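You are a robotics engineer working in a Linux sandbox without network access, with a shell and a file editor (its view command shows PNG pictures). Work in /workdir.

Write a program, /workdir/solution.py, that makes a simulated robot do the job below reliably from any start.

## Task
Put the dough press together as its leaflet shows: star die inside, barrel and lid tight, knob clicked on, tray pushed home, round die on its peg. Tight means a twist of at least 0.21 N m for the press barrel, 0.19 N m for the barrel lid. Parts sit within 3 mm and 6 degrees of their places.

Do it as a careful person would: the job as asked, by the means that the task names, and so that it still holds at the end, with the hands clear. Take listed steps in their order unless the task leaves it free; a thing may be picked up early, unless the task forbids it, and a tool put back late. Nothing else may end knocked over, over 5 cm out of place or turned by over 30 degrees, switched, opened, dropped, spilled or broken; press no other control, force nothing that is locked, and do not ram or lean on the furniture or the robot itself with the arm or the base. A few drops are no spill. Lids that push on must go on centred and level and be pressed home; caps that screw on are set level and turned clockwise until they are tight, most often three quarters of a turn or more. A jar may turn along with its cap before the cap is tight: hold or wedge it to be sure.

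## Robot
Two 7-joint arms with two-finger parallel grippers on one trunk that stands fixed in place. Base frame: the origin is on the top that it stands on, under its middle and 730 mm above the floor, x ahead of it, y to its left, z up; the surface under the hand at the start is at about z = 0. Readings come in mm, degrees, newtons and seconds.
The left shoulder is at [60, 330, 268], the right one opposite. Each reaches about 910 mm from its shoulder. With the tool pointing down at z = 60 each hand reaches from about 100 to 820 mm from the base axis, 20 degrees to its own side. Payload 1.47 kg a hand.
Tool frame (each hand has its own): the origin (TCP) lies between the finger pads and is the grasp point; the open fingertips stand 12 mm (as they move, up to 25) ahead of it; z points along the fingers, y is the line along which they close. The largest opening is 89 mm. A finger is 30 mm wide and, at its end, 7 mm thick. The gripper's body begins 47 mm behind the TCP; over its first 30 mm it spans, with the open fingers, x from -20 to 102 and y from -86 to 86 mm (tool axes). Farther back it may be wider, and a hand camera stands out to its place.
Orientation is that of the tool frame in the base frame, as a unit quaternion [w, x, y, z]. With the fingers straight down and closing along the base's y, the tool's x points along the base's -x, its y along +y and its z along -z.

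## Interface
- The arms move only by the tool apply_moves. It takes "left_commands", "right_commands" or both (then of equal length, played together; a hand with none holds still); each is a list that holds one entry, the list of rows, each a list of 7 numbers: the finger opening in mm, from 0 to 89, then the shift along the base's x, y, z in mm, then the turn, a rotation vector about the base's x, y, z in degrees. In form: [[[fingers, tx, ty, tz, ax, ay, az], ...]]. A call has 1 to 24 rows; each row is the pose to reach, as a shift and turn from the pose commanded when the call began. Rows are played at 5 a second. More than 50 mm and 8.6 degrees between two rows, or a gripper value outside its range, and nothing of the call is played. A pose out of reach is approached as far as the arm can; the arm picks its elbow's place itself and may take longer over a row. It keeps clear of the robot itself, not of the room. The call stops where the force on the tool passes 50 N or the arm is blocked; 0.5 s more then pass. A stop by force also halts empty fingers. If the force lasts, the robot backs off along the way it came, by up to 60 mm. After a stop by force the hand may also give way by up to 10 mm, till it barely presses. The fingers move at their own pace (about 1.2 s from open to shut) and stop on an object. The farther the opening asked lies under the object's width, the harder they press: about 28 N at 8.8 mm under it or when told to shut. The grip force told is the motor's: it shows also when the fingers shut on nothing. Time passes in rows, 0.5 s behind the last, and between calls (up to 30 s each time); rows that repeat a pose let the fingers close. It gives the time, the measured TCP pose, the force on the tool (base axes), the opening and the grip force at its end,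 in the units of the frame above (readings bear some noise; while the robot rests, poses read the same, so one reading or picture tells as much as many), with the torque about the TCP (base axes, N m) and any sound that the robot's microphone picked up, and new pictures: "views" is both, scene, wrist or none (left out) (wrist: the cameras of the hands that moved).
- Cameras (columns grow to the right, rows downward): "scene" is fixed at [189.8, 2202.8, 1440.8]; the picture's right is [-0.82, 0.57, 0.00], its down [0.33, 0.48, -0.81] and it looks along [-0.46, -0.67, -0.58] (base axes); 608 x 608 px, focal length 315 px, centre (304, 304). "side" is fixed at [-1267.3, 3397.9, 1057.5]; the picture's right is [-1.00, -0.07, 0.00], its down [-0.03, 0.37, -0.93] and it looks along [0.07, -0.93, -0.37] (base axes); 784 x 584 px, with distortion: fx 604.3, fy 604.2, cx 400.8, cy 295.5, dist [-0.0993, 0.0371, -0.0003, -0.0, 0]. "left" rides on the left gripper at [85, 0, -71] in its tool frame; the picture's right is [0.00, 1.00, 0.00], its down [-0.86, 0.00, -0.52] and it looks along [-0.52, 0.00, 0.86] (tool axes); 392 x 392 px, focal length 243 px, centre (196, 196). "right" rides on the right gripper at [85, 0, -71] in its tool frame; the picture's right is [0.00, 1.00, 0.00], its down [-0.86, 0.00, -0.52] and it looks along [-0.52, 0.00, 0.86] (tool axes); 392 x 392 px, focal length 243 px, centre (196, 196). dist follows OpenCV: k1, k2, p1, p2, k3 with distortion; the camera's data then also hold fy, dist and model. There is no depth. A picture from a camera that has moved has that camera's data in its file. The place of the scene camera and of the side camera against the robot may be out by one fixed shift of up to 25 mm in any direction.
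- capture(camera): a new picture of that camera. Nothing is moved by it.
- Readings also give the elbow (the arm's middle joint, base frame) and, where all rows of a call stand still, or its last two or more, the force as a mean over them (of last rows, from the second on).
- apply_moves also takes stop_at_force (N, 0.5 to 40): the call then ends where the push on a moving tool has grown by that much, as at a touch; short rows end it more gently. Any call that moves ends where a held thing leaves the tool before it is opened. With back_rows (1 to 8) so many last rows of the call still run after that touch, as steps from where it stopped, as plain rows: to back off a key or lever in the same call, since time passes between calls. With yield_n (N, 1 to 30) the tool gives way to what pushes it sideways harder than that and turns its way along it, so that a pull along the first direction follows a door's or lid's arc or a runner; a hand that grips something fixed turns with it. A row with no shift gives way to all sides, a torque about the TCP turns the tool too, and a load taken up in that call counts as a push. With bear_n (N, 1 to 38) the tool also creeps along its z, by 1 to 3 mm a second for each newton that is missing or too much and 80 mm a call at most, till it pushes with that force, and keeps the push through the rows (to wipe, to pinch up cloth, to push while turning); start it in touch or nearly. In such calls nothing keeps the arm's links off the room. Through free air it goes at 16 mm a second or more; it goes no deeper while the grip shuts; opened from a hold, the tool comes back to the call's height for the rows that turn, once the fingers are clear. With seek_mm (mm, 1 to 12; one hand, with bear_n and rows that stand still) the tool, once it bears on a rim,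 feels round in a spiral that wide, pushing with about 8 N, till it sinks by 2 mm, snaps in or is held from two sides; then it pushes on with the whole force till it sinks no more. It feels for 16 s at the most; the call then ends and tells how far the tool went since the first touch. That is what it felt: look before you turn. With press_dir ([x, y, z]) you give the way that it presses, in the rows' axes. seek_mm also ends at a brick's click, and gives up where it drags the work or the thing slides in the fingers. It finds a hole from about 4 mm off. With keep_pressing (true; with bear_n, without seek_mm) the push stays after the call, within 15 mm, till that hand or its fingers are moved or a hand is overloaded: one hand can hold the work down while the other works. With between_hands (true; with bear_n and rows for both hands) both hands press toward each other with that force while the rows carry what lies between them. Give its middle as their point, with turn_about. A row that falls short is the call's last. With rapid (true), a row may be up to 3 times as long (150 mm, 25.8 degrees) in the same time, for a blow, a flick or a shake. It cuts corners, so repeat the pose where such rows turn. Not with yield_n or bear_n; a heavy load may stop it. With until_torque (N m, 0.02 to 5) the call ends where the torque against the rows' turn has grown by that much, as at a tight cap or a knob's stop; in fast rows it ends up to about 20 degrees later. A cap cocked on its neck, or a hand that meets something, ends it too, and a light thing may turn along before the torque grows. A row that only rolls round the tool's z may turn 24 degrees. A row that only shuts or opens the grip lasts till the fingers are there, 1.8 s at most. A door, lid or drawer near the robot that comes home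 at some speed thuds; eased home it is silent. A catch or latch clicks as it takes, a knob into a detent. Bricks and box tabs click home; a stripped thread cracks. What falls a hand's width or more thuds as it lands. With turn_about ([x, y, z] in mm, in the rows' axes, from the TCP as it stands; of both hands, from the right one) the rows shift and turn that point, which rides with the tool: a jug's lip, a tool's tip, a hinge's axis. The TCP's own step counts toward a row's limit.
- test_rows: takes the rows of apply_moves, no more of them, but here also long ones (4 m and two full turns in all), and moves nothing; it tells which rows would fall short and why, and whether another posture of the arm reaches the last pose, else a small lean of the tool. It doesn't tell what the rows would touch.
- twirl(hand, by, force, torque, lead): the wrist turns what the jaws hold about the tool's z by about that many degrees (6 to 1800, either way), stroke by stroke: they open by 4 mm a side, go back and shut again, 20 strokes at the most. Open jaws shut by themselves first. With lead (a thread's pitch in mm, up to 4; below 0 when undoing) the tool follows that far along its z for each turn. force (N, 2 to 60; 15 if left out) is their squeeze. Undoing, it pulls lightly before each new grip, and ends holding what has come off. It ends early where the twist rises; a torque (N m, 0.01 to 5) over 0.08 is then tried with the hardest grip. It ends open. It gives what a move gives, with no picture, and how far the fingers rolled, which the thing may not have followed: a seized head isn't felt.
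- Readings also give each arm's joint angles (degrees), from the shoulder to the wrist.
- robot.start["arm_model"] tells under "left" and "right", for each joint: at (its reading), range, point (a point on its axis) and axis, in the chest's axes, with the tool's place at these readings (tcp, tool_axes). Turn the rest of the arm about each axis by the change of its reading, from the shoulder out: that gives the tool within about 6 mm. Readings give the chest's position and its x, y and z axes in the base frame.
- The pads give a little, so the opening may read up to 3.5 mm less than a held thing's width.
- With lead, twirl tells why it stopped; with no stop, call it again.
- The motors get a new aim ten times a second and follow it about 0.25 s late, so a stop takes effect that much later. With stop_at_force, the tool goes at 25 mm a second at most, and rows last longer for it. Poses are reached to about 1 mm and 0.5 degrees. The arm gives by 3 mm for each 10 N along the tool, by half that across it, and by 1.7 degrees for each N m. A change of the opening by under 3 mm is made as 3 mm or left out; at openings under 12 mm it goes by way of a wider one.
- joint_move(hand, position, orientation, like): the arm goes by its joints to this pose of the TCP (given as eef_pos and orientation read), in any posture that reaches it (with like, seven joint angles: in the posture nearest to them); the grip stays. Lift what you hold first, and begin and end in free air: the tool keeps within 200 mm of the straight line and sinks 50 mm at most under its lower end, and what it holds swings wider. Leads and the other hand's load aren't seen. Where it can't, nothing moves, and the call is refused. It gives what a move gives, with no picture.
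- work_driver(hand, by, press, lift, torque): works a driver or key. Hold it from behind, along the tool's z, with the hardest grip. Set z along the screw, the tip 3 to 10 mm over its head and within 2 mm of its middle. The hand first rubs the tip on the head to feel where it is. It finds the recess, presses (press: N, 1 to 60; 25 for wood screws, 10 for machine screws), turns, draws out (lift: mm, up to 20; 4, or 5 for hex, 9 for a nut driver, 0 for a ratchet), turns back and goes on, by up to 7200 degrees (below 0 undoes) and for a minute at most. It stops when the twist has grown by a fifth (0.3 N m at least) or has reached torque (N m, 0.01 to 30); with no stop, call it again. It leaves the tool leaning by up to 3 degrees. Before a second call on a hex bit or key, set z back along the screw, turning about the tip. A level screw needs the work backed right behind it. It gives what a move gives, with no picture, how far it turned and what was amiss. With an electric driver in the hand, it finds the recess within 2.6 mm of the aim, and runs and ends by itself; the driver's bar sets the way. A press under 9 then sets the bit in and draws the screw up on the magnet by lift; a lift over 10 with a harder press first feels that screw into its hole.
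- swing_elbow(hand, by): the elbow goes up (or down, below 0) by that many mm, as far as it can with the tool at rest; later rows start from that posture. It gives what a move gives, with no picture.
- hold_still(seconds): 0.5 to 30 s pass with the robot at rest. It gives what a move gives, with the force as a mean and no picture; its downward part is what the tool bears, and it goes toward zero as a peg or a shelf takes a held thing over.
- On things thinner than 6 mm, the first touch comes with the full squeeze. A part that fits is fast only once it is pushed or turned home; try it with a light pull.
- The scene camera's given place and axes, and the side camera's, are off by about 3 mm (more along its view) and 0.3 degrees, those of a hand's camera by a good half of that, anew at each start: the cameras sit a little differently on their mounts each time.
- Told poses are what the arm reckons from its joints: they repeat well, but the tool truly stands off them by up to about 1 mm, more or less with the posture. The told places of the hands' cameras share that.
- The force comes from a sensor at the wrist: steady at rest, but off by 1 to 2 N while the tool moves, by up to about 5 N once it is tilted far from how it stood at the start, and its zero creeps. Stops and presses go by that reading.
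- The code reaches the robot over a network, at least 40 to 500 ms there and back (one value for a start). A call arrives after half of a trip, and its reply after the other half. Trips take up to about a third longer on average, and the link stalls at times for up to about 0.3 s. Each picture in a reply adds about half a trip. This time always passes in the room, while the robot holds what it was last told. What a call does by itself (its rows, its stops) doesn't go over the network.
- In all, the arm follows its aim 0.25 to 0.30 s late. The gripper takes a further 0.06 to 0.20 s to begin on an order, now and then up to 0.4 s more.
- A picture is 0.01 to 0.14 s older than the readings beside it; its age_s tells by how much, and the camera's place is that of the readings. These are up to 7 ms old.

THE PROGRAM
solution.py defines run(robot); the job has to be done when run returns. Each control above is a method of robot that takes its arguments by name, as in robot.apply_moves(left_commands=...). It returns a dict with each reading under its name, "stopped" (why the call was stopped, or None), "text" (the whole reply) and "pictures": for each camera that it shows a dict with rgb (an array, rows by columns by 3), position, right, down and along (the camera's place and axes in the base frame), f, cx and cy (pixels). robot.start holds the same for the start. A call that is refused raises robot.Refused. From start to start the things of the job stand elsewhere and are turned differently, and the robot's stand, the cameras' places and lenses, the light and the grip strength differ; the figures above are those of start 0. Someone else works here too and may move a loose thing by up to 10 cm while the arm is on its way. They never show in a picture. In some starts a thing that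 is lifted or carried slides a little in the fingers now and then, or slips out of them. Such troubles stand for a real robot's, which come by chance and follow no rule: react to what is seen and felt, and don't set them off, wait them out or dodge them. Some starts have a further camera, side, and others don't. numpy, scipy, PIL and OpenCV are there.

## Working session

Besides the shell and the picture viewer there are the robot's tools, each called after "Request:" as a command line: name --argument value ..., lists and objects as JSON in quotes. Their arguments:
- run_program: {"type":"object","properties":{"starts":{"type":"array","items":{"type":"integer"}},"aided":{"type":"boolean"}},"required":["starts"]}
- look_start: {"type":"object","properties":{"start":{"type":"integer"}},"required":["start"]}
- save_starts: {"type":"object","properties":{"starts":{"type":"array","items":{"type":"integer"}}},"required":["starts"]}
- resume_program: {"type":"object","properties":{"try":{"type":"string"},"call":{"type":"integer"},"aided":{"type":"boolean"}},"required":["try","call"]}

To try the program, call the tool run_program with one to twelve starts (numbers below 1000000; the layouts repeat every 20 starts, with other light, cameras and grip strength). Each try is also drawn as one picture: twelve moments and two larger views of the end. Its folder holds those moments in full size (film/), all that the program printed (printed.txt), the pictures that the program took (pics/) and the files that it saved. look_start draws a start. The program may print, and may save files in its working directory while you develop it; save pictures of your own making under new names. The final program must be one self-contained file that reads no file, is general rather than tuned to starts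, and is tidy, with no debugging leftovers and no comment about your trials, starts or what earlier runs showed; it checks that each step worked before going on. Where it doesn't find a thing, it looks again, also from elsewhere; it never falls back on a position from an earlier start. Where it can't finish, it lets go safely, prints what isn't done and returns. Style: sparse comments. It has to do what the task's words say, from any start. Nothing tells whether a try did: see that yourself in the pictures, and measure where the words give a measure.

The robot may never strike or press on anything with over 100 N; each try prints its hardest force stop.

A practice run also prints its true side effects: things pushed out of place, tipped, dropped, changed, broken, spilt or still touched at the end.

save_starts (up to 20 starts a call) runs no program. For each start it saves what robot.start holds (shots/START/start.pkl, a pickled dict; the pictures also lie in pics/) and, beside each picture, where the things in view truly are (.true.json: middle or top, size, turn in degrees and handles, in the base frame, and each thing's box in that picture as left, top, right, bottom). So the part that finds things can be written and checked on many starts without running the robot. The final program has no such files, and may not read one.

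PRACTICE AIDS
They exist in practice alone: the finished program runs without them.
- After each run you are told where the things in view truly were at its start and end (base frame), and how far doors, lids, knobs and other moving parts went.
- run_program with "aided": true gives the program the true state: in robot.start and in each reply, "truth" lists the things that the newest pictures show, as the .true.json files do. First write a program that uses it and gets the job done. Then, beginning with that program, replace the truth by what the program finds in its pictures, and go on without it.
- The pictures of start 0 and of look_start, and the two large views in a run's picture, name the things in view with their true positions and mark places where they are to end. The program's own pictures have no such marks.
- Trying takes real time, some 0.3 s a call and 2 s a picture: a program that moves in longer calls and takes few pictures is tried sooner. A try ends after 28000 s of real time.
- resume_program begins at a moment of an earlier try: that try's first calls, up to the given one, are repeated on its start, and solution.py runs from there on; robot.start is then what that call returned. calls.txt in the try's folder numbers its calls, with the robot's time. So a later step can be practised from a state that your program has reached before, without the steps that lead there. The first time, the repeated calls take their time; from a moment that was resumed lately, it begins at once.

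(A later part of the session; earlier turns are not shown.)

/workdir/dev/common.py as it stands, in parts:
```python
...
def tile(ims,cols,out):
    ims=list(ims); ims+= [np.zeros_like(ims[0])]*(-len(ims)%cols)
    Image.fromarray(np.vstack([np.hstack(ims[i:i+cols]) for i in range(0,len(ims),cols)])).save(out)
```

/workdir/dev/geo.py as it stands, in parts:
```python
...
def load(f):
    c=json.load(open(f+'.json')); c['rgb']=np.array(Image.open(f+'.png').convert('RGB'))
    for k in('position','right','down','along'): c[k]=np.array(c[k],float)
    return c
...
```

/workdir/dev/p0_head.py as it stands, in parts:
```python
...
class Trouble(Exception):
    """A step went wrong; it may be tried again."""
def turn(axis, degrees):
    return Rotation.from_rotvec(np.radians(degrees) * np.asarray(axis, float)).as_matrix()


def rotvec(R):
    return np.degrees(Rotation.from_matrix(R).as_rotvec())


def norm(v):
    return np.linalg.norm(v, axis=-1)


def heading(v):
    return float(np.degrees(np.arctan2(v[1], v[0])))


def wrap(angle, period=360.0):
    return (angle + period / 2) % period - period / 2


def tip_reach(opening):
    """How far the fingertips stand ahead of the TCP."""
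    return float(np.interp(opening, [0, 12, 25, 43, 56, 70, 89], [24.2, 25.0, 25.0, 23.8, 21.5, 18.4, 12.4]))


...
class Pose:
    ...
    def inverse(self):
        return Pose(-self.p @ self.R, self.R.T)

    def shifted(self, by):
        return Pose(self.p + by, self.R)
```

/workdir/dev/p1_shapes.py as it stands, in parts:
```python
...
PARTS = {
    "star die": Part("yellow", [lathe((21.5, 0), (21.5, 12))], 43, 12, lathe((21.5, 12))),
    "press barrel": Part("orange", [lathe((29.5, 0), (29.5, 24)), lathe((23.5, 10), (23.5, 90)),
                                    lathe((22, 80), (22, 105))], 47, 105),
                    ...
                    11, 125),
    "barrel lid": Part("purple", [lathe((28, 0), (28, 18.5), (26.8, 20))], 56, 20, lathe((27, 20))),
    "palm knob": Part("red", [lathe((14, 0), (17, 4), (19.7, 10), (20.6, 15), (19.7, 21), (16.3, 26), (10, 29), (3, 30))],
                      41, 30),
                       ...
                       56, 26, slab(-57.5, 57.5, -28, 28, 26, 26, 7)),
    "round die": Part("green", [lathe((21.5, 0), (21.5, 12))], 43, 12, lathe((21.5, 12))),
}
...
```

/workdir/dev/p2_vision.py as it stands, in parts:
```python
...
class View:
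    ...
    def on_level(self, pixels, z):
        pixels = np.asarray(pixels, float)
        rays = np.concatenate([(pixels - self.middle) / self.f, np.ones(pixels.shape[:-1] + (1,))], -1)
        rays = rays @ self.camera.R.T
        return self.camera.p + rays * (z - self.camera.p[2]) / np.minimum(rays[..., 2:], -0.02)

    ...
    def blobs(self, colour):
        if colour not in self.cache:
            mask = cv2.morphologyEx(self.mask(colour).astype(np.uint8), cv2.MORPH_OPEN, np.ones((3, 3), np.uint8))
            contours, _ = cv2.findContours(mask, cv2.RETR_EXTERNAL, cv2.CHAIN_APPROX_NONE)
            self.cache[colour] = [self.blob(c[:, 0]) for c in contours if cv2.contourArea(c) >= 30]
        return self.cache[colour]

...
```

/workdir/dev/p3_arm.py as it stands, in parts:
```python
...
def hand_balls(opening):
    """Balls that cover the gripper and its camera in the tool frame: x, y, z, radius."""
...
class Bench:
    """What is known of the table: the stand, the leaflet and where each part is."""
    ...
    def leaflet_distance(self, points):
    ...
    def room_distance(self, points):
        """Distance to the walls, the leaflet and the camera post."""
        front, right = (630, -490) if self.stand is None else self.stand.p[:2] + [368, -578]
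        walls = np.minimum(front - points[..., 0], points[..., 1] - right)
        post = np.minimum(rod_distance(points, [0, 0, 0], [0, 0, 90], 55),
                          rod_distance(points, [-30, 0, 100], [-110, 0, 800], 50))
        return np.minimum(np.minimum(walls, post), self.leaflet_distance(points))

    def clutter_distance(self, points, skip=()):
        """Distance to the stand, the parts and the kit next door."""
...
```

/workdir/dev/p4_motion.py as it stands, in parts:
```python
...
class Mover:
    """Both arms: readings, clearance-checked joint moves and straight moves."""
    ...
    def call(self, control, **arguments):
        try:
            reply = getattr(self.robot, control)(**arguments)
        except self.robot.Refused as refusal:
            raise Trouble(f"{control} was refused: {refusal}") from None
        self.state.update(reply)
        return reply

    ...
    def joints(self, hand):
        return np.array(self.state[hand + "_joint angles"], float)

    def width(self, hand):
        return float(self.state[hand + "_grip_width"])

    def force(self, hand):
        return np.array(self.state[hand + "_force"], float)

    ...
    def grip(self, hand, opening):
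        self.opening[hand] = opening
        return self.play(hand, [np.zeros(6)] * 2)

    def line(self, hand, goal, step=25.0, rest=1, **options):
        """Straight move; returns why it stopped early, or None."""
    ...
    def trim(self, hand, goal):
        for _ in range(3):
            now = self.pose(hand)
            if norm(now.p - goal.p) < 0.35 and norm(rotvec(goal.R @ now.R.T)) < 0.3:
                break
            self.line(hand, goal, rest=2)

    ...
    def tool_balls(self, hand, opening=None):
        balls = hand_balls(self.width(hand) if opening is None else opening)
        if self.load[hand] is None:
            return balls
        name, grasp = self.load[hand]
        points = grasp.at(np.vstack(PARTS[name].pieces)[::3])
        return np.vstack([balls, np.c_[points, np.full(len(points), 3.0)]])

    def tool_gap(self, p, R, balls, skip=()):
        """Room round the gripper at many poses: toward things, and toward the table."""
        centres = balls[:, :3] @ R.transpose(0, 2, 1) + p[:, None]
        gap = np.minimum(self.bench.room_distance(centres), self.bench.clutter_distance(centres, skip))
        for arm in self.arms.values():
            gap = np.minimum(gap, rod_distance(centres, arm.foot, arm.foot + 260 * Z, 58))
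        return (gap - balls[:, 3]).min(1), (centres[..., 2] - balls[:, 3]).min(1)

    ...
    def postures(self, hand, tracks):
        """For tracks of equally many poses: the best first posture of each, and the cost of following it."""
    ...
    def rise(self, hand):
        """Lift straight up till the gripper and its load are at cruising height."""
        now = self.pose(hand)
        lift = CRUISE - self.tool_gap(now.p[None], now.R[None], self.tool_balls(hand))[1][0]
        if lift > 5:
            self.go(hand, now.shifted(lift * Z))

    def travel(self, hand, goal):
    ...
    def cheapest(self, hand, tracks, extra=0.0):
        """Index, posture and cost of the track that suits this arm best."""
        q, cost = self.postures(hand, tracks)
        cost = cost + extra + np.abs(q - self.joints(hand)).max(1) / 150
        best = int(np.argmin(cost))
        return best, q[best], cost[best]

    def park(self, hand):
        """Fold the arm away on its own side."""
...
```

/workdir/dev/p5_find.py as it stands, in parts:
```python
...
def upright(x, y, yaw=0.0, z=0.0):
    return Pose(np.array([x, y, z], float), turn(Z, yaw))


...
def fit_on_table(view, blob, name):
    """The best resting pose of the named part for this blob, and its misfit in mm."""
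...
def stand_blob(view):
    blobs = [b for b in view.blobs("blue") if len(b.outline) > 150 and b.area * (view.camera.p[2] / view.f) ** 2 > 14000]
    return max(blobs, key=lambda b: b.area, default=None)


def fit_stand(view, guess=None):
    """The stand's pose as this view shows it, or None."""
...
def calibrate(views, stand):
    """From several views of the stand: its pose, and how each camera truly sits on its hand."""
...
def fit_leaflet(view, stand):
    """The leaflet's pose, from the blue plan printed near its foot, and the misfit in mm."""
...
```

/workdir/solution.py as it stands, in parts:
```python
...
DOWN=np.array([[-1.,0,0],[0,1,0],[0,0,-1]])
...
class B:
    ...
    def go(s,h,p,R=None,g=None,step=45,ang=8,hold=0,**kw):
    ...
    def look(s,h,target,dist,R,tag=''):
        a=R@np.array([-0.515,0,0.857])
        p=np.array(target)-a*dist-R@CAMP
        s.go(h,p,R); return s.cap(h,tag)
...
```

```bash
cd /workdir; cat > dev/p6_hands.py <<'EOF'


# Looking round, picking and placing

YAWS = np.arange(-180.0, 180.0, 15.0)
# Height of the fingertips over a part's foot when it is held from above
TIPS_AT = {"star die": 4.0, "press barrel": 62.0, "plunger": 92.0, "barrel lid": 3.0, "palm knob": 4.0,
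           "round die": 2.5}
# Places to look at, from the stand, and the hand that looks
SURVEY = [("left", -30, 270), ("right", -50, -300), ("left", -170, 60), ("right", -170, -150), ("left", 130, 250),
          ("right", 100, -200), ("left", -180, 280), ("right", -150, -400), ("left", 110, 0), ("right", 60, -430)]


class Hands(Mover):
    def __init__(self, robot):
        super().__init__(robot, Bench())
        self.fitted = set()
        self.doubt = {}

    def use(self, hand):
        self.park(HANDS[hand == "left"])

    def look_at(self, hand, target, distance, yaws=YAWS, tilts=(0, 15, 30)):
        poses = []
        for yaw, tilt in itertools.product(yaws, tilts):
            R = turn(Z, yaw) @ turn(Y, tilt) @ DOWN
            aim = R @ turn(Y, 9) @ CAMERA_ALONG
            poses.append(Pose(np.asarray(target, float) - distance * aim - R @ CAMERA_AT, R))
        things, table = self.tool_gap(np.array([t.p for t in poses]), np.array([t.R for t in poses]), self.tool_balls(hand))
        slant = np.tile(30.0 - np.array(tilts), len(yaws))
        _, q, cost = self.cheapest(hand, [[t] for t in poses], 100 * ((things < 25) | (table < CRUISE - 10)) + slant / 30)
        if cost >= 100:
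            return None
        self.travel(hand, q)
        return self.look(hand)

    def sightings(self, view, name):
        """Where this view shows the part on the table, each with a measure of doubt."""
        found, stand = [], self.bench.stand
        for blob in view.blobs(PARTS[name].colour):
            spot = view.on_level(blob.centre, 10)
            sight = np.linspace(view.camera.p, spot, 40)
            if blob.hidden > 0.45 or len(blob.outline) < 20 or norm(spot - view.camera.p) > 800 \
                    or self.bench.leaflet is not None and self.bench.leaflet_distance(sight).min() < -6 \
                    or spot[1] - stand.p[1] > 540 or spot[0] - stand.p[0] > 370:
                continue
            pose, error = fit_on_table(view, blob, name)
            if error < 2.2:
                found.append((error + 6 * blob.hidden + norm(pose.p - view.camera.p) / 200, pose))
        return sorted(found, key=lambda f: f[0])

    def note(self, view):
        """Bring the loose parts up to date from this view; returns the names seen."""
        held = {load[0] for load in self.load.values() if load}
        seen = set()
        for name in set(PARTS) - self.fitted - held:
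            for doubt, pose in self.sightings(view, name)[:1]:
                old = self.bench.parts.get(name)
                if old is None or doubt < self.doubt[name] + 0.5 or norm(old.p - pose.p) > 15 and doubt < 4.5:
                    self.bench.parts[name], self.doubt[name] = pose, doubt
                seen.add(name)
        return seen

    def find_stand(self):
        spots = [("left", 350, 60), ("right", 330, -120), ("left", 300, 220), ("right", 330, -260)]
        views = itertools.chain((self.look(hand) for hand in HANDS),
                                (self.look_at(hand, [x, y, 0], 430) for hand, x, y in spots))
        for view in views:
            blob = view and stand_blob(view)
            stand = fit_stand(view) if blob and blob.hidden < 0.4 else None
            if stand is not None and abs(stand.p[2]) < 12:
                return upright(*stand.p[:2], heading(stand.R[:, 0]))
        raise Trouble("the stand was not found")

    def survey(self):
        bench = self.bench
        bench.stand = self.find_stand()
        views = []
        for hand in ("right", "left"):
            self.use(hand)
            self.grip(hand, 89)
            outward = heading(bench.stand.p - self.arms[hand].foot)
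            for yaw in sorted((60, 180, 300), key=lambda a: a * self.arms[hand].inward):
                view = self.look_at(hand, bench.stand.at([-15, -35, 30]), 300, outward + yaw + np.array([-20, 0, 20]), (0, 15))
                if view and fit_stand(view, bench.stand):
                    views.append((hand, view))
        if any(sum(h == hand for h, _ in views) < 2 for hand in HANDS):
            raise Trouble("the stand could not be seen from enough sides")
        bench.stand, self.fix, self.calibration = calibrate(views, bench.stand)
        for hand, view in views:
            view.camera = view.told * self.fix[hand]
        bench.leaflet = min((fit_leaflet(view, bench.stand) for _, view in views), key=lambda f: f[1])[0]
        for y in (-60, -160, 40):
            view = bench.leaflet is None and self.look_at("left", bench.stand.at([150, y, 40]), 380, tilts=(0, 15))
            if view:
                bench.leaflet = fit_leaflet(view, bench.stand)[0]
        for _, view in views:
            self.note(view)
        self.search(set(PARTS))

    def search(self, names):
        """Look round the table till these parts are all seen well."""
        for hand, x, y in SURVEY:
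            if all(name in self.bench.parts and self.doubt[name] < 4.5 for name in names):
                return
            self.use(hand)
            view = self.look_at(hand, self.bench.stand.at([x, y, 0]), 430)
            if view:
                self.note(view)

    def hover(self, hand, pose, balls):
        table = self.tool_gap(pose.p[None], pose.R[None], balls)[1][0]
        return pose.shifted(max(CRUISE + 5 - table, 45) * Z)

    def grasp_costs(self, hand, name, poses, opening):
        """Each grasp's approach from above, its first posture and its cost."""
        balls = hand_balls(opening)
        hovers = [self.hover(hand, pose, balls) for pose in poses]
        things = np.inf
        for share in (0, 0.1, 0.25, 0.5, 0.75, 1):
            p = np.array([pose.p + share * (top.p - pose.p) for pose, top in zip(poses, hovers)])
            things = np.minimum(things, self.tool_gap(p, np.array([pose.R for pose in poses]), balls, (name,))[0])
        table = self.tool_gap(np.array([t.p for t in poses]), np.array([t.R for t in poses]), balls)[1]
        q, cost = self.postures(hand, [[top, pose] for top, pose in zip(hovers, poses)])
        cost += np.maximum(0, 30 - things) ** 2 / 40 + 100 * ((things < 1.5) | (table < 0.5))
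        return hovers, q, cost + np.abs(q - self.joints(hand)).max(1) / 150

    def from_above(self, name):
        """Grasps of an upright round part: tool poses in the part's frame."""
        height = TIPS_AT[name] + tip_reach(PARTS[name].width)
        return [Pose(height * Z, turn(Z, yaw) @ DOWN) for yaw in YAWS]

    def choose_grasp(self, name, grasps, opening, penalty=None):
        options = []
        for hand in HANDS:
            hovers, q, cost = self.grasp_costs(hand, name, [self.bench.parts[name] * g for g in grasps], opening)
            cost += penalty(hand) if penalty else 0
            best = int(np.argmin(cost))
            options.append((cost[best], hand, best, q[best], hovers[best]))
        cost, hand, best, q, hover = min(options, key=lambda o: o[0])
        if cost >= 100:
            raise Trouble(f"no way to take the {name}")
        return hand, best, q, hover

    def still_there(self, hand, name):
        """Look again; whether the part is about where it was."""
        before = self.bench.parts[name]
        self.doubt[name] += 2
        if name not in self.note(self.look(hand)):
            del self.bench.parts[name]
            return False
        now = self.bench.parts[name]
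        if now.R[2, 2] > 0.99 and before.R[2, 2] > 0.99:
            period = 180 if name == "catch tray" else 1e-3
            swing = wrap(heading(now.R[:, 0]) - heading(before.R[:, 0]), period)
            now = self.bench.parts[name] = Pose(now.p, turn(Z, swing) @ before.R)
        return norm(now.p - before.p) < 10 and norm(rotvec(now.R @ before.R.T)) < 10

    def pick(self, name, plan):
        """Take the part; plan gives its grasps and their further costs for each hand. Returns hand and grasp index."""
        part = PARTS[name]
        opening = min(part.width + 18, 89) if part.width > 20 else 40
        for _ in range(5):
            self.search({name})
            if name not in self.bench.parts:
                raise Trouble(f"the {name} was not found")
            grasps, penalty = plan(name)
            hand, index, q, hover = self.choose_grasp(name, grasps, opening, penalty)
            self.use(hand)
            self.grip(hand, opening)
            self.travel(hand, q)
            if not self.still_there(hand, name):
                continue
            self.go(hand, (self.bench.parts[name] * grasps[index]).shifted(65 * Z))
            if not self.still_there(hand, name):
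                continue
            goal = self.bench.parts[name] * grasps[index]
            self.trim(hand, goal.shifted(60 * Z))
            if self.line(hand, goal, step=5, stop_at_force=8):
                self.go(hand, goal.shifted(60 * Z))
                continue
            self.trim(hand, goal)
            self.look(hand)
            self.grip(hand, max(part.width - 14, 0))
            if abs(self.width(hand) - part.width + 1.5) > 4:
                self.grip(hand, opening)
                continue
            grasp = self.pose(hand).inverse() * self.bench.parts.pop(name)
            self.load[hand] = name, Pose(grasp.p * [1, 0, 1], grasp.R)
            self.look(hand)
            self.rise(hand)
            return hand, index
        raise Trouble(f"the {name} could not be taken")

    def carry_to(self, hand, name, seat, entry):
        """Bring the held round part upright over its seat, its foot this high over it. Returns the tool's pose when seated."""
        grasp = self.load[hand][1]
        poses = [upright(*seat[:2], yaw, seat[2]) * grasp.inverse() for yaw in YAWS]
        balls = self.tool_balls(hand)
        hovers = [pose.shifted(max(entry + 45, CRUISE + 5 - seat[2]) * Z) for pose in poses]
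        things = self.tool_gap(np.array([t.p for t in poses]), np.array([t.R for t in poses]),
                               hand_balls(self.width(hand) + 16)[hand_balls(50)[:, 2] < -15], ())[0]
        best, q, cost = self.cheapest(hand, [[a, b] for a, b in zip(hovers, poses)], np.maximum(0, 30 - things) ** 2 / 40)
        if cost >= 100:
            raise Trouble(f"no way to set the {name} in place")
        self.travel(hand, q)
        self.go(hand, poses[best].shifted((entry + 45) * Z))
        return poses[best]

    def let_go(self, hand, by=14):
        self.grip(hand, min(self.width(hand) + by, 89))
        self.load[hand] = None
EOF
cat > dev/dbg.py <<'EOF'


import pickle as _pk, time as _time
np.set_printoptions(suppress=True,linewidth=200,precision=1)
SHOTS=[]; TRUTH={}; NCALL=[0]
_call=Mover.call
def _logged(self,control,**a):
    import sys
    f=sys._getframe(1); names=[]
    while f and len(names)<5 and f.f_code.co_name not in('run','<module>'):
        if f.f_code.co_name not in('play','<genexpr>','<lambda>','_look'): names.append(f.f_code.co_name)
        f=f.f_back
    where='<'.join(names)
    try: r=_call(self,control,**a)
    except Trouble as e:
        print('REFUSED',where,e); raise
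    NCALL[0]+=1
    if r.get('truth'): TRUTH.update({o['name']:o for o in r['truth']})
    h=a.get('hand') or a.get('camera') or ('left' if 'left_commands' in a else 'right' if 'right_commands' in a else None)
    if control=='capture':
        SHOTS.append(dict(r['pictures'][h],hand=h,tag=where.replace('look<',''),pose=(self.pose(h).p,self.pose(h).R),st={k:v for k,v in self.state.items() if k not in('pictures','arm_model','text')},
          fix=self.fix[h] and (self.fix[h].p,self.fix[h].R),load=self.load[h] and (self.load[h][0],self.load[h][1].p,self.load[h][1].R),truth=r.get('truth'),call=NCALL[0],
          stand=self.bench.stand and (self.bench.stand.p,self.bench.stand.R),parts={n:(p.p,p.R) for n,p in self.bench.parts.items()}))
        print(f'{NCALL[0]} shot{len(SHOTS)-1} {h} {where}')
    elif h:
        known=('clock','left_','right_','chest','head pan','left joints','right joints','hardest press','stops so far')
        extra=[l for l in r['text'].split('\n') if not l.startswith(known)]
        opt={k:v for k,v in a.items() if k not in('hand','position','orientation','like') and 'commands' not in k}
        P=self.pose(h)
        print(f"{NCALL[0]} t{r['clock']} {h[0]} {where} {opt or ''} p{P.p} tilt{np.degrees(np.arccos(np.clip(-P.R[2,2],-1,1))):.1f} F{self.force(h)} M{r[h+'_moment']} w{self.width(h)}/{r[h+'_finger_force']} q{self.joints(h).round().astype(int).tolist()}"+(f" like-err{np.abs(self.joints(h)-a['like']).max():.0f}" if 'like' in a else '')+(' !! '+' | '.join(extra) if extra else ''))
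    return r
Mover.call=_logged
def _save():
    _pk.dump(SHOTS,open('shots.pkl','wb'))
_run=run
def run(robot):
    t=_time.process_time()
    try: _run(robot)
    finally:
        _save(); print('cpu',round(_time.process_time()-t),'calls',NCALL[0])
EOF
cat > dev/e3.py <<'EOF'

def stand_up(self):
    name="press barrel"; bench=self.bench
    plans={}
    def plan(name):
        barrel=bench.parts[name]
        up=barrel.R.T@Z; up[2]=0; up/=norm(up)
        grasps=[]
        for tilt,side in itertools.product((0,15,30,45,55),(1,-1)):
            z=-up*np.cos(np.radians(tilt))-Z*np.sin(np.radians(tilt)); y=side*np.cross(up,Z)
            grasps.append(Pose(56*Z-8*z,np.c_[np.cross(y,z),y,z]))
        spots=np.array([(x,y,0) for x in range(160,561,40) for y in range(-480,361,40)],float)
        room=np.min([np.minimum(bench.room_distance(spots+z*Z),bench.clutter_distance(spots+z*Z,(name,))) for z in (10,60)],0)
        spots=spots[room>85]
        def penalty(hand):
            d=norm(spots-self.arms[hand].foot); near=spots[(d>300)&(d<620)]
            near=near[np.argsort(norm(near-barrel.p))][:16:2]
            out=[]
            for k,g in enumerate(grasps):
                T=[upright(*s[:2],a)*g for s in near for a in YAWS[::2]]
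                things,table=self.tool_gap(np.array([t.p for t in T]),np.array([t.R for t in T]),hand_balls(70),(name,))
                keep=np.nonzero((things>20)&(table>8))[0]
                if not len(keep): out.append(100); continue
                q,cost=self.postures(hand,[[T[i].shifted(155*Z),T[i]] for i in keep])
                cost+=np.maximum(0,45-things[keep])**2/100
                b=np.argmin(cost); plans[hand,k]=T[keep[b]]*g.inverse(),q[b]; out.append(cost[b])
            print(hand,np.array(out))
            return np.array(out)
        return grasps,penalty
    hand,k=self.pick(name,plan)
    spot,q=plans[hand,k]; print('spot',spot.p,k)
    self.travel(hand,q)
    self.look(hand)
    goal=spot*self.load[hand][1].inverse()
    self.go(hand,goal.shifted(15*Z)); self.look(hand)
    self.line(hand,goal.shifted(-6*Z),step=2,stop_at_force=5)
    self.let_go(hand,22)
    bench.parts[name]=spot
    now=self.pose(hand); self.go(hand,now.shifted(-55*now.R[:,2]+10*Z)); self.look(hand)

def run(robot):
    s=Hands(robot); s.survey(); b=s.bench
    print('stand',b.stand.p,heading(b.stand.R[:,0]),'cal',np.round(s.calibration,2).tolist(),'leaflet',b.leaflet and b.leaflet.p)
    for n,p in b.parts.items(): print(n,p.at([0,0,PARTS[n].height/2]),round(s.doubt[n],1),TRUTH.get(n,{}).get('centre'))
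    above=lambda n:(s.from_above(n),None)
    def put(name,seat,entry,depth=6):
        hand,_=s.pick(name,above)
        goal=s.carry_to(hand,name,seat,entry); v=s.look(hand); st=fit_stand(v,b.stand); print('stand now',st and st.p)
        s.trim(hand,goal.shifted((entry+5)*Z)); s.look(hand)
        s.line(hand,goal.shifted(-depth*Z),step=2,stop_at_force=6)
        print('FOOT',name,(s.pose(hand)*s.load[hand][1]).p,'seat',seat); s.look(hand)
        s.fitted.add(name); b.parts[name]=s.pose(hand)*s.load[hand][1]
        return hand
    def off(hand,name):
        s.let_go(hand); s.go(hand,s.pose(hand).shifted(60*Z)); s.look(hand); print(name,TRUTH.get(name))
    off(put('star die',b.stand.at([0,0,82]),4),'star die')
    stand_up(s)
    h=put('press barrel',b.stand.at([0,0,76]),20)
    s.call('twirl',hand=h,by=1200,force=15,torque=0.3,lead=3); s.load[h]=None; s.opening[h]=s.width(h); off(h,'press barrel')
    off(put('plunger',b.stand.at([0,0,94]),90),'plunger')
    h=put('barrel lid',b.stand.at([0,0,168]),55)
    s.call('twirl',hand=h,by=1200,force=15,torque=0.3,lead=3); s.load[h]=None; s.opening[h]=s.width(h); off(h,'barrel lid')
    h=put('palm knob',b.stand.at([0,0,205]),16)
    s.line(h,s.pose(h).shifted(-20*Z),step=1,stop_at_force=30); off(h,'palm knob')
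    off(put('round die',b.stand.at([*PEG[:2],12]),30),'round die')
EOF
cat dev/p[0-6]_*.py dev/e3.py dev/dbg.py > solution.py
```

```text
(no output)
```

Request:
run_program --starts '[1]' --aided true

```text
start 1: the program crashed; ended at 286 s after 145 calls; force stops 0; side effects: none; picture: runs/005_start1/film.png
truly, at the start (base frame, mm): star die middle [232.0, 148.0, 6.0], turned 115.0 degrees; plunger middle [121.0, 136.0, 63.0], turned -120.0 degrees; catch tray middle [380.0, 383.0, 13.0], turned -161.0 degrees; round die middle [207.0, -49.0, 6.0], turned -65.0 degrees; press barrel middle [194.0, -246.0, 27.0], turned 96.0 degrees; barrel lid middle [467.0, -141.0, 10.0], turned 87.0 degrees; palm knob middle [317.0, -187.0, 15.0], turned 164.0 degrees; dough press leaflet middle [624.0, 10.0, 133.0], turned -90.0 degrees
truly, at the end (base frame, mm): star die middle [369.0, 30.0, 90.0], turned 96.0 degrees; plunger middle [121.0, 136.0, 63.0], turned -120.0 degrees; catch tray middle [380.0, 383.0, 13.0], turned -161.0 degrees; round die middle [207.0, -49.0, 6.0], turned -65.0 degrees; press barrel middle [370.0, 30.0, 127.0], turned 77.0 degrees; barrel lid middle [467.0, -141.0, 10.0], turned 87.0 degrees; palm knob middle [317.0, -187.0, 15.0], turned 164.0 degrees; dough press leaflet middle [624.0, 10.0, 133.0], turned -90.0 degrees
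8  31.    1.7]
133 t208.9 r line<trim<put  p[373.4  31.3 186.4] tilt0.2 F[ 0.  -0.1 -0.8] M[0.01, 0.0, 0.02] w46.9/27.3 q[42, 4, 7, 119, 0, 57, 34]
134 t210.4 r line<trim<put  p[373.4  29.9 186.1] tilt0.2 F[-0.1 -0.1 -0.9] M[0.01, 0.0, 0.02] w46.9/27.5 q[42, 4, 7, 119, 0, 57, 34]
135 t211.8 r line<trim<put  p[373.3  31.4 187. ] tilt0.2 F[ 0.3 -0.2 -0.8] M[0.02, 0.05, 0.02] w46.9/28.3 q[42, 4, 7, 119, 0, 57, 34]
137 shot28 right look<put
138 t216.4 r line<put {'stop_at_force': 6} p[373.8  31.6 171.6] tilt0.2 F[ 0.2 -0.2 -0.9] M[0.02, 0.03, 0.02] w46.9/28.2 q[42, 5, 7, 120, -1, 54, 35] !! stopped in row 11 (right hand): the force on the tool changed by as much as was asked; the commanded pose now lies on the row's line, as far along as the tool got
FOOT press barrel [373.5  31.7  86.2] seat [373.   31.1  76. ]
140 shot29 right look<put
141 t281.5 r  {'by': 1200, 'force': 15, 'torque': 0.3, 'lead': 3} p[369.8  30.4 165.8] tilt0.6 F[ 0.2 -0.2 -0.3] M[0.01, 0.04, 0.02] w70.0/0.2 q[33, 5, 17, 122, -1, 53, 92] !! fingers rolled: 789.0 | strokes: 7 | stopped: the twist at the wrist rose to the torque asked for
142 t283.1 r grip<let_go<off  p[369.8  30.4 165.8] tilt0.6 F[ 0.2  0.  -0.2] M[-0.02, 0.04, 0.01] w84.0/0.1 q[33, 5, 17, 122, -1, 53, 92]
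143 t284.7 r line<go<off  p[370.3  30.  226.1] tilt0.6 F[ 0.  -0.3 -0.2] M[0.03, 0.02, 0.02] w84.0/0.1 q[32, 1, 17, 116, 0, 62, 91]
145 shot30 right look<off
press barrel {'name': 'press barrel', 'centre': [370.0, 30.0, 127.0], 'size': [60.0, 60.0, 105.0], 'yaw': 77.0, 'tilt': 0, 'foot_top_z': [75.0, 180.0]}
cpu 11 calls 145
Traceback (most recent call last):
  File "solution.py", line 987, in run
    try: _run(robot)
         ~~~~^^^^^^^
  File "solution.py", line 944, in run
    off(put('plunger',b.stand.at([0,0,94]),90),'plunger')
        ~~~^^^^^^^^^^^^^^^^^^^^^^^^^^^^^^^^^^^
  File "solution.py", line 931, in put
    hand,_=s.pick(name,above)
           ~~~~~~^^^^^^^^^^^^
  File "solution.py", line 840, in pick
    hand, index, q, hover = self.choose_grasp(name, grasps, opening, penalty)
                            ~~~~~~~~~~~~~~~~~^^^^^^^^^^^^^^^^^^^^^^^^^^^^^^^^
  File "solution.py", line 814, in choose_grasp
    raise Trouble(f"no way to take the {name}")
<run_path>.Trouble: no way to take the plunger
```

```bash
cd /workdir; cut -c1-210 runs/005_start1/printed.txt | grep -v " shot" | sed 's/<survey//; s/stopped in row.*as was asked.*/TOUCH/' | head -108
```

```text
3 t3.7 l travel<park<use  p[314.8 359.9 433.8] tilt0.9 F[ 0.   0.3 -0.1] M[-0.04, 0.01, 0.0] w88.7/0.2 q[10, -39, -10, 115, -5, 103, -130] like-err1
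4 t5.5 l travel<park<use  p[210.5 436.1 480.4] tilt0.0 F[0.1 0.2 0.1] M[-0.03, 0.02, 0.0] w88.7/0.1 q[-36, -45, 0, 110, 0, 115, -120] like-err1
5 t6.7 r grip  p[ 370.  -128.4  375.4] tilt0.0 F[0.  0.1 0. ] M[-0.01, 0.0, 0.0] w88.7/0.1 q[58, -22, -19, 113, -7, 88, -140]
6 t10.2 r travel<look_at  p[368.5 -51.7 314.2] tilt9.2 F[0.2 0.5 0. ] M[-0.07, 0.02, -0.01] w88.7/0.1 q[53, -11, -5, 114, -10, 79, -14] like-err5
7 t13.7 r travel<look_at  p[343.7  18.2 236.9] tilt14.9 F[ 0.4  0.6 -0.1] M[-0.09, 0.05, -0.01] w88.7/0.0 q[50, 0, 8, 116, -15, 70, 114] like-err8
10 t18.2 r travel<look_at  p[336.7 -16.1 237.4] tilt14.9 F[-0.3  0.2  0.7] M[-0.04, -0.01, -0.01] w88.7/0.1 q[49, -20, 2, 140, -7, 47, 26] like-err2
13 t23.8 r travel<look_at  p[384.6 -16.6 236.9] tilt15.1 F[-0.2 -0.2  0. ] M[0.01, -0.04, -0.01] w88.7/0.0 q[41, 0, -4, 115, 15, 71, -117] like-err4
16 t27.2 r travel<park<use  p[ 400.6 -291.8  387.2] tilt9.0 F[-0.2 -0.2  0.1] M[0.0, -0.02, -0.01] w88.7/0.0 q[4, -23, -3, 113, 8, 93, -117] like-err1
17 t29.0 r travel<park<use  p[ 209.9 -435.4  480.5] tilt0.4 F[-0.2 -0.1 -0.3] M[0.02, -0.01, 0.0] w88.7/0.0 q[-35, -45, 0, 110, 0, 115, -118] like-err0
18 t30.2 l grip  p[210.1 435.5 480.6] tilt0.2 F[0.3 0.  0.2] M[0.0, 0.05, 0.01] w88.7/0.1 q[-36, -45, 0, 110, 0, 115, -120]
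19 t32.8 l travel<look_at  p[352.6 373.1 426.8] tilt5.6 F[0.3 0.2 0. ] M[-0.04, 0.05, 0.01] w88.7/0.1 q[-4, -29, 0, 111, -5, 101, -40] like-err1
20 t35.3 l travel<look_at  p[423.8 191.3 344.1] tilt10.4 F[0.1 0.  0.4] M[-0.02, 0.02, 0.0] w88.7/0.1 q[24, -14, 2, 112, -9, 86, 39] like-err2
21 t37.9 l travel<look_at  p[345.9 -25.9 236.6] tilt15.2 F[ 0.6 -0.1 -0.2] M[0.01, 0.08, 0.02] w88.7/0.0 q[50, 2, 8, 113, -15, 72, 120] like-err8
24 t42.4 l travel<look_at  p[335.7   7.5 237.1] tilt15.3 F[0.2 0.2 0.5] M[-0.02, 0.04, 0.0] w88.7/0.0 q[52, -18, 1, 138, -10, 47, 35] like-err1
27 t48.1 l travel<look_at  p[382.6  14.1 237.3] tilt14.9 F[ 0.1 -0.1  0.3] M[0.02, 0.0, 0.0] w88.7/0.0 q[44, -1, -6, 116, 15, 69, -112] like-err6
30 t55.6 l travel<look_at<search  p[431.1 226.9 279.2] tilt22.4 F[-0.1  0.   0. ] M[-0.01, -0.01, 0.01] w88.7/0.1 q[9, -9, -5, 118, 18, 84, -123] like-err2
31 t57.3 l travel<look_at<search  p[368.1 394.8 321.9] tilt29.8 F[0.1 0.5 0.1] M[-0.06, 0.01, 0.01] w88.7/0.2 q[-29, -17, 0, 120, 21, 98, -135] like-err0
stand [373.   31.1   0. ] 0.1380857174762122 cal [373.02, 31.07, 0.14, -0.51, -0.87, -1.54, -0.0, -0.1, -0.05, 0.47, -0.82, -0.51, -0.03, 0.07, 0.05, 0.04, 0.49, 0.34, -0.08, -0.01, 0.12, -0.19, 0.1, 0.25, -0.1
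palm knob [ 317.3 -184.6   15. ] 2.8 [317.0, -187.0, 15.0]
plunger [118.1 138.5  62.5] 3.1 [121.0, 136.0, 63.0]
round die [209.1 -48.    6. ] 2.7 [207.0, -49.0, 6.0]
star die [232.5 147.6   6. ] 2.5 [232.0, 148.0, 6.0]
press barrel [ 194.5 -245.5   27.2] 4.4 [194.0, -246.0, 27.0]
barrel lid [ 465.6 -138.5   10. ] 2.6 [467.0, -141.0, 10.0]
catch tray [378.7 384.8  13. ] 2.5 [380.0, 383.0, 13.0]
34 t62.0 l travel<park<use<pick<put  p[209.8 435.2 480.4] tilt0.1 F[0.5 0.1 0.3] M[-0.02, 0.07, 0.0] w88.7/0.0 q[-36, -45, 0, 110, 0, 115, -121] like-err1
35 t63.8 r grip<pick<put  p[ 210.9 -435.   480.2] tilt0.3 F[ 0.2  0.  -0.2] M[0.0, 0.04, 0.01] w60.9/0.0 q[-35, -45, 0, 110, 0, 115, -117]
36 t66.0 r travel<pick<put  p[ 385.4 -329.8  416.4] tilt0.3 F[-0.1  0.   0.2] M[0.0, 0.0, 0.01] w60.9/0.0 q[0, -27, 0, 111, 0, 95, -54] like-err1
37 t68.2 r travel<pick<put  p[417.7 -78.4 309.9] tilt0.2 F[-0.1 -0.1  0.2] M[0.02, -0.02, 0.01] w60.9/0.1 q[35, -8, 0, 113, 0, 76, 8] like-err0
38 t70.6 r travel<pick<put  p[231.9 148.  175.3] tilt0.0 F[ 0.1 -0.3  0. ] M[0.04, 0.02, 0.0] w60.9/0.0 q[65, 10, 5, 113, -1, 56, 71] like-err5
41 t74.2 r line<go<pick<put  p[232.9 147.9  92.2] tilt0.0 F[-0.1  0.   0. ] M[-0.02, 0.0, 0.01] w60.9/0.0 q[68, 18, 2, 118, -1, 44, 71]
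44 t77.4 r line<trim<pick<put  p[232.8 148.3  87.3] tilt0.0 F[ 0.1 -0.1 -0.1] M[0.0, 0.03, 0.01] w60.9/0.0 q[68, 18, 2, 118, -1, 43, 71]
45 t78.8 r line<trim<pick<put  p[232.9 148.2  88.1] tilt0.0 F[-0.1 -0.1 -0.1] M[0.01, 0.0, 0.01] w60.9/0.0 q[68, 18, 2, 118, -1, 44, 71]
46 t82.3 r line<pick<put {'stop_at_force': 8} p[233.1 148.4  27.8] tilt0.0 F[ 0.1 -0.2 -0.1] M[0.03, 0.02, 0.02] w60.9/0.1 q[68, 25, 2, 120, -1, 35, 71]
49 t86.0 r grip<pick<put  p[233.2 148.2  27.8] tilt0.0 F[ 0.1 -0.1  0.2] M[0.02, 0.03, 0.01] w43.2/27.8 q[68, 25, 2, 120, -1, 35, 71]
52 t90.0 r line<go<rise<pick<put  p[233.3 148.2 181.1] tilt0.0 F[ 0.  -0.4 -0.1] M[0.05, 0.02, 0.0] w43.2/27.7 q[67, 10, 3, 113, -1, 57, 70]
53 t92.3 r travel<carry_to<put  p[373.3  31.6 183.2] tilt0.2 F[ 0.1 -0.2 -0.1] M[0.04, 0.03, 0.01] w43.2/27.5 q[55, 4, -6, 119, 0, 56, 64] like-err6
54 t94.3 r line<go<carry_to<put  p[372.9  30.  158.9] tilt0.2 F[ 0.1 -0.3 -0.1] M[0.04, 0.02, 0.01] w43.2/27.4 q[54, 6, -6, 122, 1, 52, 63]
stand now [373.8  30.7   0.9]
57 t97.7 r line<trim<put  p[373.1  31.3 118.5] tilt0.2 F[ 0.  -0.6  0. ] M[0.08, 0.01, 0.01] w43.2/27.6 q[54, 10, -5, 124, 1, 46, 63]
58 t99.0 r line<trim<put  p[373.4  31.3 118.6] tilt0.4 F[ 0.  -0.4  0. ] M[0.05, 0.01, 0.0] w43.2/28.3 q[54, 10, -5, 124, 1, 46, 63]
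59 t100.5 r line<trim<put  p[373.4  31.2 119.2] tilt0.2 F[ 0.1 -0.2  0. ] M[0.02, 0.02, 0.0] w43.2/28.2 q[54, 10, -5, 124, 1, 46, 63]
62 t104.0 r line<put {'stop_at_force': 6} p[373.5  31.  114.6] tilt0.2 F[ 0.1 -0.1 -0.1] M[0.0, 0.02, 0.0] w43.2/27.7 q[54, 10, -5, 124, 2, 46, 63] !! stopped in row 5 (right hand): the force on the tool change
FOOT star die [373.2  31.1  86.8] seat [373.   31.1  82. ]
65 t107.3 r grip<let_go<off  p[372.9  30.6 114.8] tilt0.1 F[ 0.  -0.2  0. ] M[0.03, 0.02, 0.0] w57.1/0.1 q[54, 10, -5, 125, 1, 45, 63]
66 t108.9 r line<go<off  p[373.6  30.6 175.3] tilt0.1 F[ 0.2 -0.2  0. ] M[0.03, 0.03, 0.0] w57.1/0.1 q[54, 5, -5, 120, 0, 55, 64]
star die {'name': 'star die', 'centre': [372.0, 31.0, 92.0], 'size': [43.0, 43.0, 12.0], 'yaw': 99.0, 'tilt': 5, 'foot_top_z': [83.0, 100.0]}
left [100.  100.  100.    9.3 100.    2.2   2.6   1.9   0.6   0.6]
right [100.  100.  100.    1.1 100.    0.9   0.    0.5   0.    0.2]
69 t113.7 r grip<pick<stand_up  p[373.6  30.7 175. ] tilt0.1 F[ 0.  -0.1  0. ] M[0.01, 0.01, 0.0] w65.3/0.0 q[54, 5, -5, 120, 0, 55, 64]
70 t115.7 r travel<pick<stand_up  p[257.1 -84.1 190.3] tilt13.4 F[ 0.4  0.1 -0.5] M[-0.04, 0.07, -0.01] w65.3/0.0 q[44, -18, 11, 140, -3, 70, 11] like-err0
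71 t117.7 r travel<pick<stand_up  p[ 193.9 -237.3  178.2] tilt35.0 F[ 1.   1.  -0.7] M[-0.21, 0.13, -0.08] w65.3/0.0 q[36, -40, 24, 159, -7, 85, -41] like-err1
74 t121.3 r line<go<pick<stand_up  p[ 192.8 -238.6   98.3] tilt34.7 F[ 0.8  0.8 -0.9] M[-0.2, 0.1, -0.06] w65.3/0.0 q[35, -30, 28, 167, -8, 68, -34]
77 t124.5 r line<trim<pick<stand_up  p[ 194.4 -237.5   93.5] tilt35.2 F[ 0.7  0.7 -0.9] M[-0.18, 0.1, -0.06] w65.3/0.1 q[34, -28, 29, 167, -9, 67, -33]
78 t125.9 r line<trim<pick<stand_up  p[ 193.4 -238.7   93.4] tilt35.2 F[ 1.1  0.8 -1.2] M[-0.21, 0.14, -0.09] w65.3/0.2 q[34, -28, 29, 167, -9, 67, -33]
79 t129.3 r line<pick<stand_up {'stop_at_force': 8} p[ 193.  -238.6   33.2] tilt34.8 F[ 0.7  0.9 -1. ] M[-0.22, 0.1, -0.05] w65.3/0.0 q[29, -12, 32, 169, -17, 52, -23]
80 t130.7 r line<trim<pick<stand_up  p[ 194.2 -238.8   33.2] tilt34.8 F[ 0.8  0.7 -0.9] M[-0.19, 0.11, -0.06] w65.3/0.0 q[28, -12, 32, 169, -17, 52, -23]
81 t132.0 r line<trim<pick<stand_up  p[ 193.  -237.6   34.4] tilt35.3 F[ 1.   0.7 -0.9] M[-0.19, 0.12, -0.08] w65.3/0.1 q[29, -12, 33, 168, -17, 52, -22]
82 t133.4 r line<trim<pick<stand_up  p[ 193.3 -238.6   32.9] tilt34.9 F[ 0.9  0.6 -1. ] M[-0.17, 0.12, -0.07] w65.3/0.0 q[29, -12, 32, 169, -17, 52, -22]
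85 t137.0 r grip<pick<stand_up  p[ 193.3 -238.5   33. ] tilt34.9 F[ 0.4  0.8 -0.6] M[-0.17, 0.1, -0.05] w46.9/28.3 q[29, -12, 32, 169, -17, 52, -22]
88 t141.1 r line<go<rise<pick<stand_up  p[ 193.2 -238.7  185.3] tilt35.0 F[ 0.8  0.9 -1.5] M[-0.18, 0.1, -0.06] w46.9/27.5 q[37, -42, 24, 159, -8, 87, -42]
spot [ 400. -440.   -0.] 5
89 t143.6 r travel<stand_up  p[ 282.7 -250.   211. ] tilt49.4 F[ 1.3  0.5 -2.4] M[-0.25, 0.23, -0.1] w46.9/28.4 q[44, -7, -4, 133, -18, 100, 25] like-err3
90 t146.0 r travel<stand_up  p[ 399.5 -340.8  247.6] tilt78.0 F[ 1.9  0.7 -2.6] M[-0.29, 0.23, -0.15] w46.9/28.4 q[56, 28, -37, 106, -30, 114, 93] like-err1
91 t147.8 r travel<stand_up  p[ 406.4 -437.1  215.3] tilt60.2 F[ 1.1 -0.2 -2.4] M[-0.14, 0.29, -0.09] w46.9/27.8 q[46, 32, -54, 103, -13, 104, 138] like-err2
94 t151.8 r line<go<stand_up  p[ 405.3 -436.6   74.1] tilt59.8 F[ 1.1 -0.3 -2.4] M[-0.12, 0.28, -0.11] w46.9/28.2 q[40, 47, -46, 107, -3, 88, 140]
97 t156.4 r line<stand_up {'stop_at_force': 5} p[ 406.  -436.6   59.1] tilt60.3 F[ 1.2 -0.3 -1. ] M[-0.16, 0.32, -0.13] w46.9/27.5 q[39, 49, -45, 106, -2, 87, 141] !! stopped in row 11 (right hand): the force o
98 t158.0 r grip<let_go<stand_up  p[ 406.  -436.6   59.1] tilt60.4 F[ 1.3 -0.1 -1.5] M[-0.13, 0.28, -0.1] w68.7/0.0 q[39, 49, -45, 106, -2, 87, 141]
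99 t159.6 r line<go<stand_up  p[ 446.8 -412.4   96.6] tilt60.3 F[ 1.3 -0.3 -1.9] M[-0.13, 0.32, -0.12] w68.7/0.1 q[38, 50, -45, 95, -2, 97, 140]
102 t162.8 r grip<pick<put  p[ 446.8 -412.5   96.5] tilt60.3 F[ 1.3 -0.3 -1.8] M[-0.14, 0.32, -0.11] w64.9/0.0 q[38, 50, -45, 95, -2, 97, 140]
103 t164.6 r line<go<rise<travel<pick  p[ 447.1 -412.7  172. ] tilt60.3 F[ 1.2 -0.5 -1.9] M[-0.12, 0.32, -0.14] w64.9/0.0 q[40, 43, -49, 93, -6, 105, 138]
104 t167.1 r travel<pick<put  p[ 555.5 -383.9  397.2] tilt45.5 F[ 1.2  0.7 -1.6] M[-0.26, 0.21, -0.07] w64.9/0.0 q[48, 29, -53, 71, -21, 105, 128] like-err0
105 t169.6 r travel<pick<put  p[ 540.3 -407.5  322.6] tilt12.5 F[ 0.5 -0.5 -0.9] M[0.05, 0.1, -0.01] w64.9/0.1 q[10, 9, -16, 90, -6, 90, 122] like-err1
106 t171.4 r travel<pick<put  p[ 513.9 -359.3  354.7] tilt7.7 F[-0.2 -0.4  0.6] M[0.06, -0.01, 0.02] w64.9/0.1 q[-31, -11, 23, 109, 8, 75, 115] like-err1
107 t173.1 r travel<pick<put  p[ 497.3 -361.7  264.4] tilt13.2 F[0.4 0.5 0. ] M[-0.07, 0.07, -0.01] w64.9/0.1 q[-67, -30, 58, 128, 20, 59, 109] like-err1
108 t174.5 r travel<pick<put  p[ 399.6 -440.1  174.5] tilt0.2 F[ 0.2 -0.2 -0.2] M[0.03, 0.03, 0.01] w64.9/0.0 q[-75, -30, 53, 143, 28, 60, 109] like-err2
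111 t177.6 r line<go<pick<put  p[ 400.8 -438.4  150.5] tilt0.1 F[-0.1  0.   0. ] M[0.0, -0.01, 0.02] w64.9/0.0 q[-76, -27, 56, 145, 28, 54, 110]
114 t180.9 r line<trim<pick<put  p[ 400.8 -439.9  145.2] tilt0.4 F[-0.1 -0.2  0. ] M[0.03, 0.0, 0.02] w64.9/0.1 q[-76, -27, 57, 146, 28, 53, 110]
115 t182.3 r line<trim<pick<put  p[ 400.9 -439.8  144.9] tilt0.1 F[ 0.1 -0.3 -0.1] M[0.05, 0.02, 0.01] w64.9/0.0 q[-76, -26, 57, 146, 28, 53, 110]
116 t183.7 r line<trim<pick<put  p[ 400.7 -438.6  144.7] tilt0.3 F[ 0.1 -0.3 -0.1] M[0.04, 0.02, 0.01] w64.9/0.0 q[-76, -27, 57, 146, 28, 53, 110]
117 t187.1 r line<pick<put {'stop_at_force': 8} p[ 400.9 -439.1   84.9] tilt0.5 F[-0.2 -0.2 -0.2] M[0.02, -0.02, 0.01] w64.9/0.0 q[-84, -17, 69, 150, 25, 38, 113]
118 t188.5 r line<trim<pick<put  p[ 400.5 -440.    85.2] tilt0.3 F[-0.2 -0.2 -0.1] M[0.03, -0.03, 0.01] w64.9/0.2 q[-85, -16, 69, 150, 25, 39, 114]
119 t189.9 r line<trim<pick<put  p[ 401.3 -438.8   85.4] tilt0.2 F[ 0.  -0.5 -0.1] M[0.07, 0.02, 0.01] w64.9/0.1 q[-84, -16, 69, 150, 25, 39, 114]
120 t191.3 r line<trim<pick<put  p[ 400.2 -439.    85.3] tilt0.2 F[ 0.1 -0.2 -0.2] M[0.03, 0.03, 0.01] w64.9/0.0 q[-84, -17, 69, 150, 25, 39, 114]
123 t194.8 r grip<pick<put  p[ 400.3 -439.    85.4] tilt0.2 F[ 0.3 -0.6  0.2] M[0.06, 0.03, 0.02] w46.9/28.2 q[-84, -17, 69, 150, 25, 39, 114]
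126 t198.9 r line<go<rise<pick<put  p[ 399.9 -439.9  238.6] tilt0.1 F[ 0.1 -0.4 -1. ] M[0.06, 0.02, 0.01] w46.9/27.8 q[-74, -35, 47, 136, 26, 71, 109]
127 t200.8 r travel<carry_to<put  p[ 451.5 -288.7  277.3] tilt5.3 F[-0.2 -0.1 -0.5] M[0.04, -0.03, 0.01] w46.9/28.1 q[-32, -22, 30, 128, 17, 69, 85] like-err1
128 t202.6 r travel<carry_to<put  p[ 444.3 -129.1  274.4] tilt5.9 F[-0.1 -0.4 -0.5] M[0.06, 0.0, 0.02] w46.9/27.3 q[8, -11, 16, 121, 9, 67, 59] like-err0
129 t204.3 r travel<carry_to<put  p[373.7  31.2 240.1] tilt0.1 F[-0.2 -0.4 -0.7] M[0.06, -0.02, 0.02] w46.9/28.0 q[42, 1, 7, 114, 0, 65, 34] like-err7
130 t205.5 r line<go<carry_to<put  p[372.6  30.5 226.1] tilt0.2 F[-0.2 -0.4 -0.7] M[0.05, 0.0, 0.02] w46.9/27.5 q[42, 2, 7, 115, 0, 63, 35]
stand now [373.8  31.    1.7]
133 t208.9 r line<trim<put  p[373.4  31.3 186.4] tilt0.2 F[ 0.  -0.1 -0.8] M[0.01, 0.0, 0.02] w46.9/27.3 q[42, 4, 7, 119, 0, 57, 34]
134 t210.4 r line<trim<put  p[373.4  29.9 186.1] tilt0.2 F[-0.1 -0.1 -0.9] M[0.01, 0.0, 0.02] w46.9/27.5 q[42, 4, 7, 119, 0, 57, 34]
135 t211.8 r line<trim<put  p[373.3  31.4 187. ] tilt0.2 F[ 0.3 -0.2 -0.8] M[0.02, 0.05, 0.02] w46.9/28.3 q[42, 4, 7, 119, 0, 57, 34]
138 t216.4 r line<put {'stop_at_force': 6} p[373.8  31.6 171.6] tilt0.2 F[ 0.2 -0.2 -0.9] M[0.02, 0.03, 0.02] w46.9/28.2 q[42, 5, 7, 120, -1, 54, 35] !! stopped in row 11 (right hand): the force on the tool cha
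FOOT press barrel [373.5  31.7  86.2] seat [373.   31.1  76. ]
141 t281.5 r  {'by': 1200, 'force': 15, 'torque': 0.3, 'lead': 3} p[369.8  30.4 165.8] tilt0.6 F[ 0.2 -0.2 -0.3] M[0.01, 0.04, 0.02] w70.0/0.2 q[33, 5, 17, 122, -1, 53, 92] !! fingers rolled: 789.0 | strokes: 7
142 t283.1 r grip<let_go<off  p[369.8  30.4 165.8] tilt0.6 F[ 0.2  0.  -0.2] M[-0.02, 0.04, 0.01] w84.0/0.1 q[33, 5, 17, 122, -1, 53, 92]
143 t284.7 r line<go<off  p[370.3  30.  226.1] tilt0.6 F[ 0.  -0.3 -0.2] M[0.03, 0.02, 0.02] w84.0/0.1 q[32, 1, 17, 116, 0, 62, 91]
press barrel {'name': 'press barrel', 'centre': [370.0, 30.0, 127.0], 'size': [60.0, 60.0, 105.0], 'yaw': 77.0, 'tilt': 0, 'foot_top_z': [75.0, 180.0]}
cpu 11 calls 145
Traceback (most recent call last):
  File "solution.py", line 987, in run
    try: _run(robot)
```

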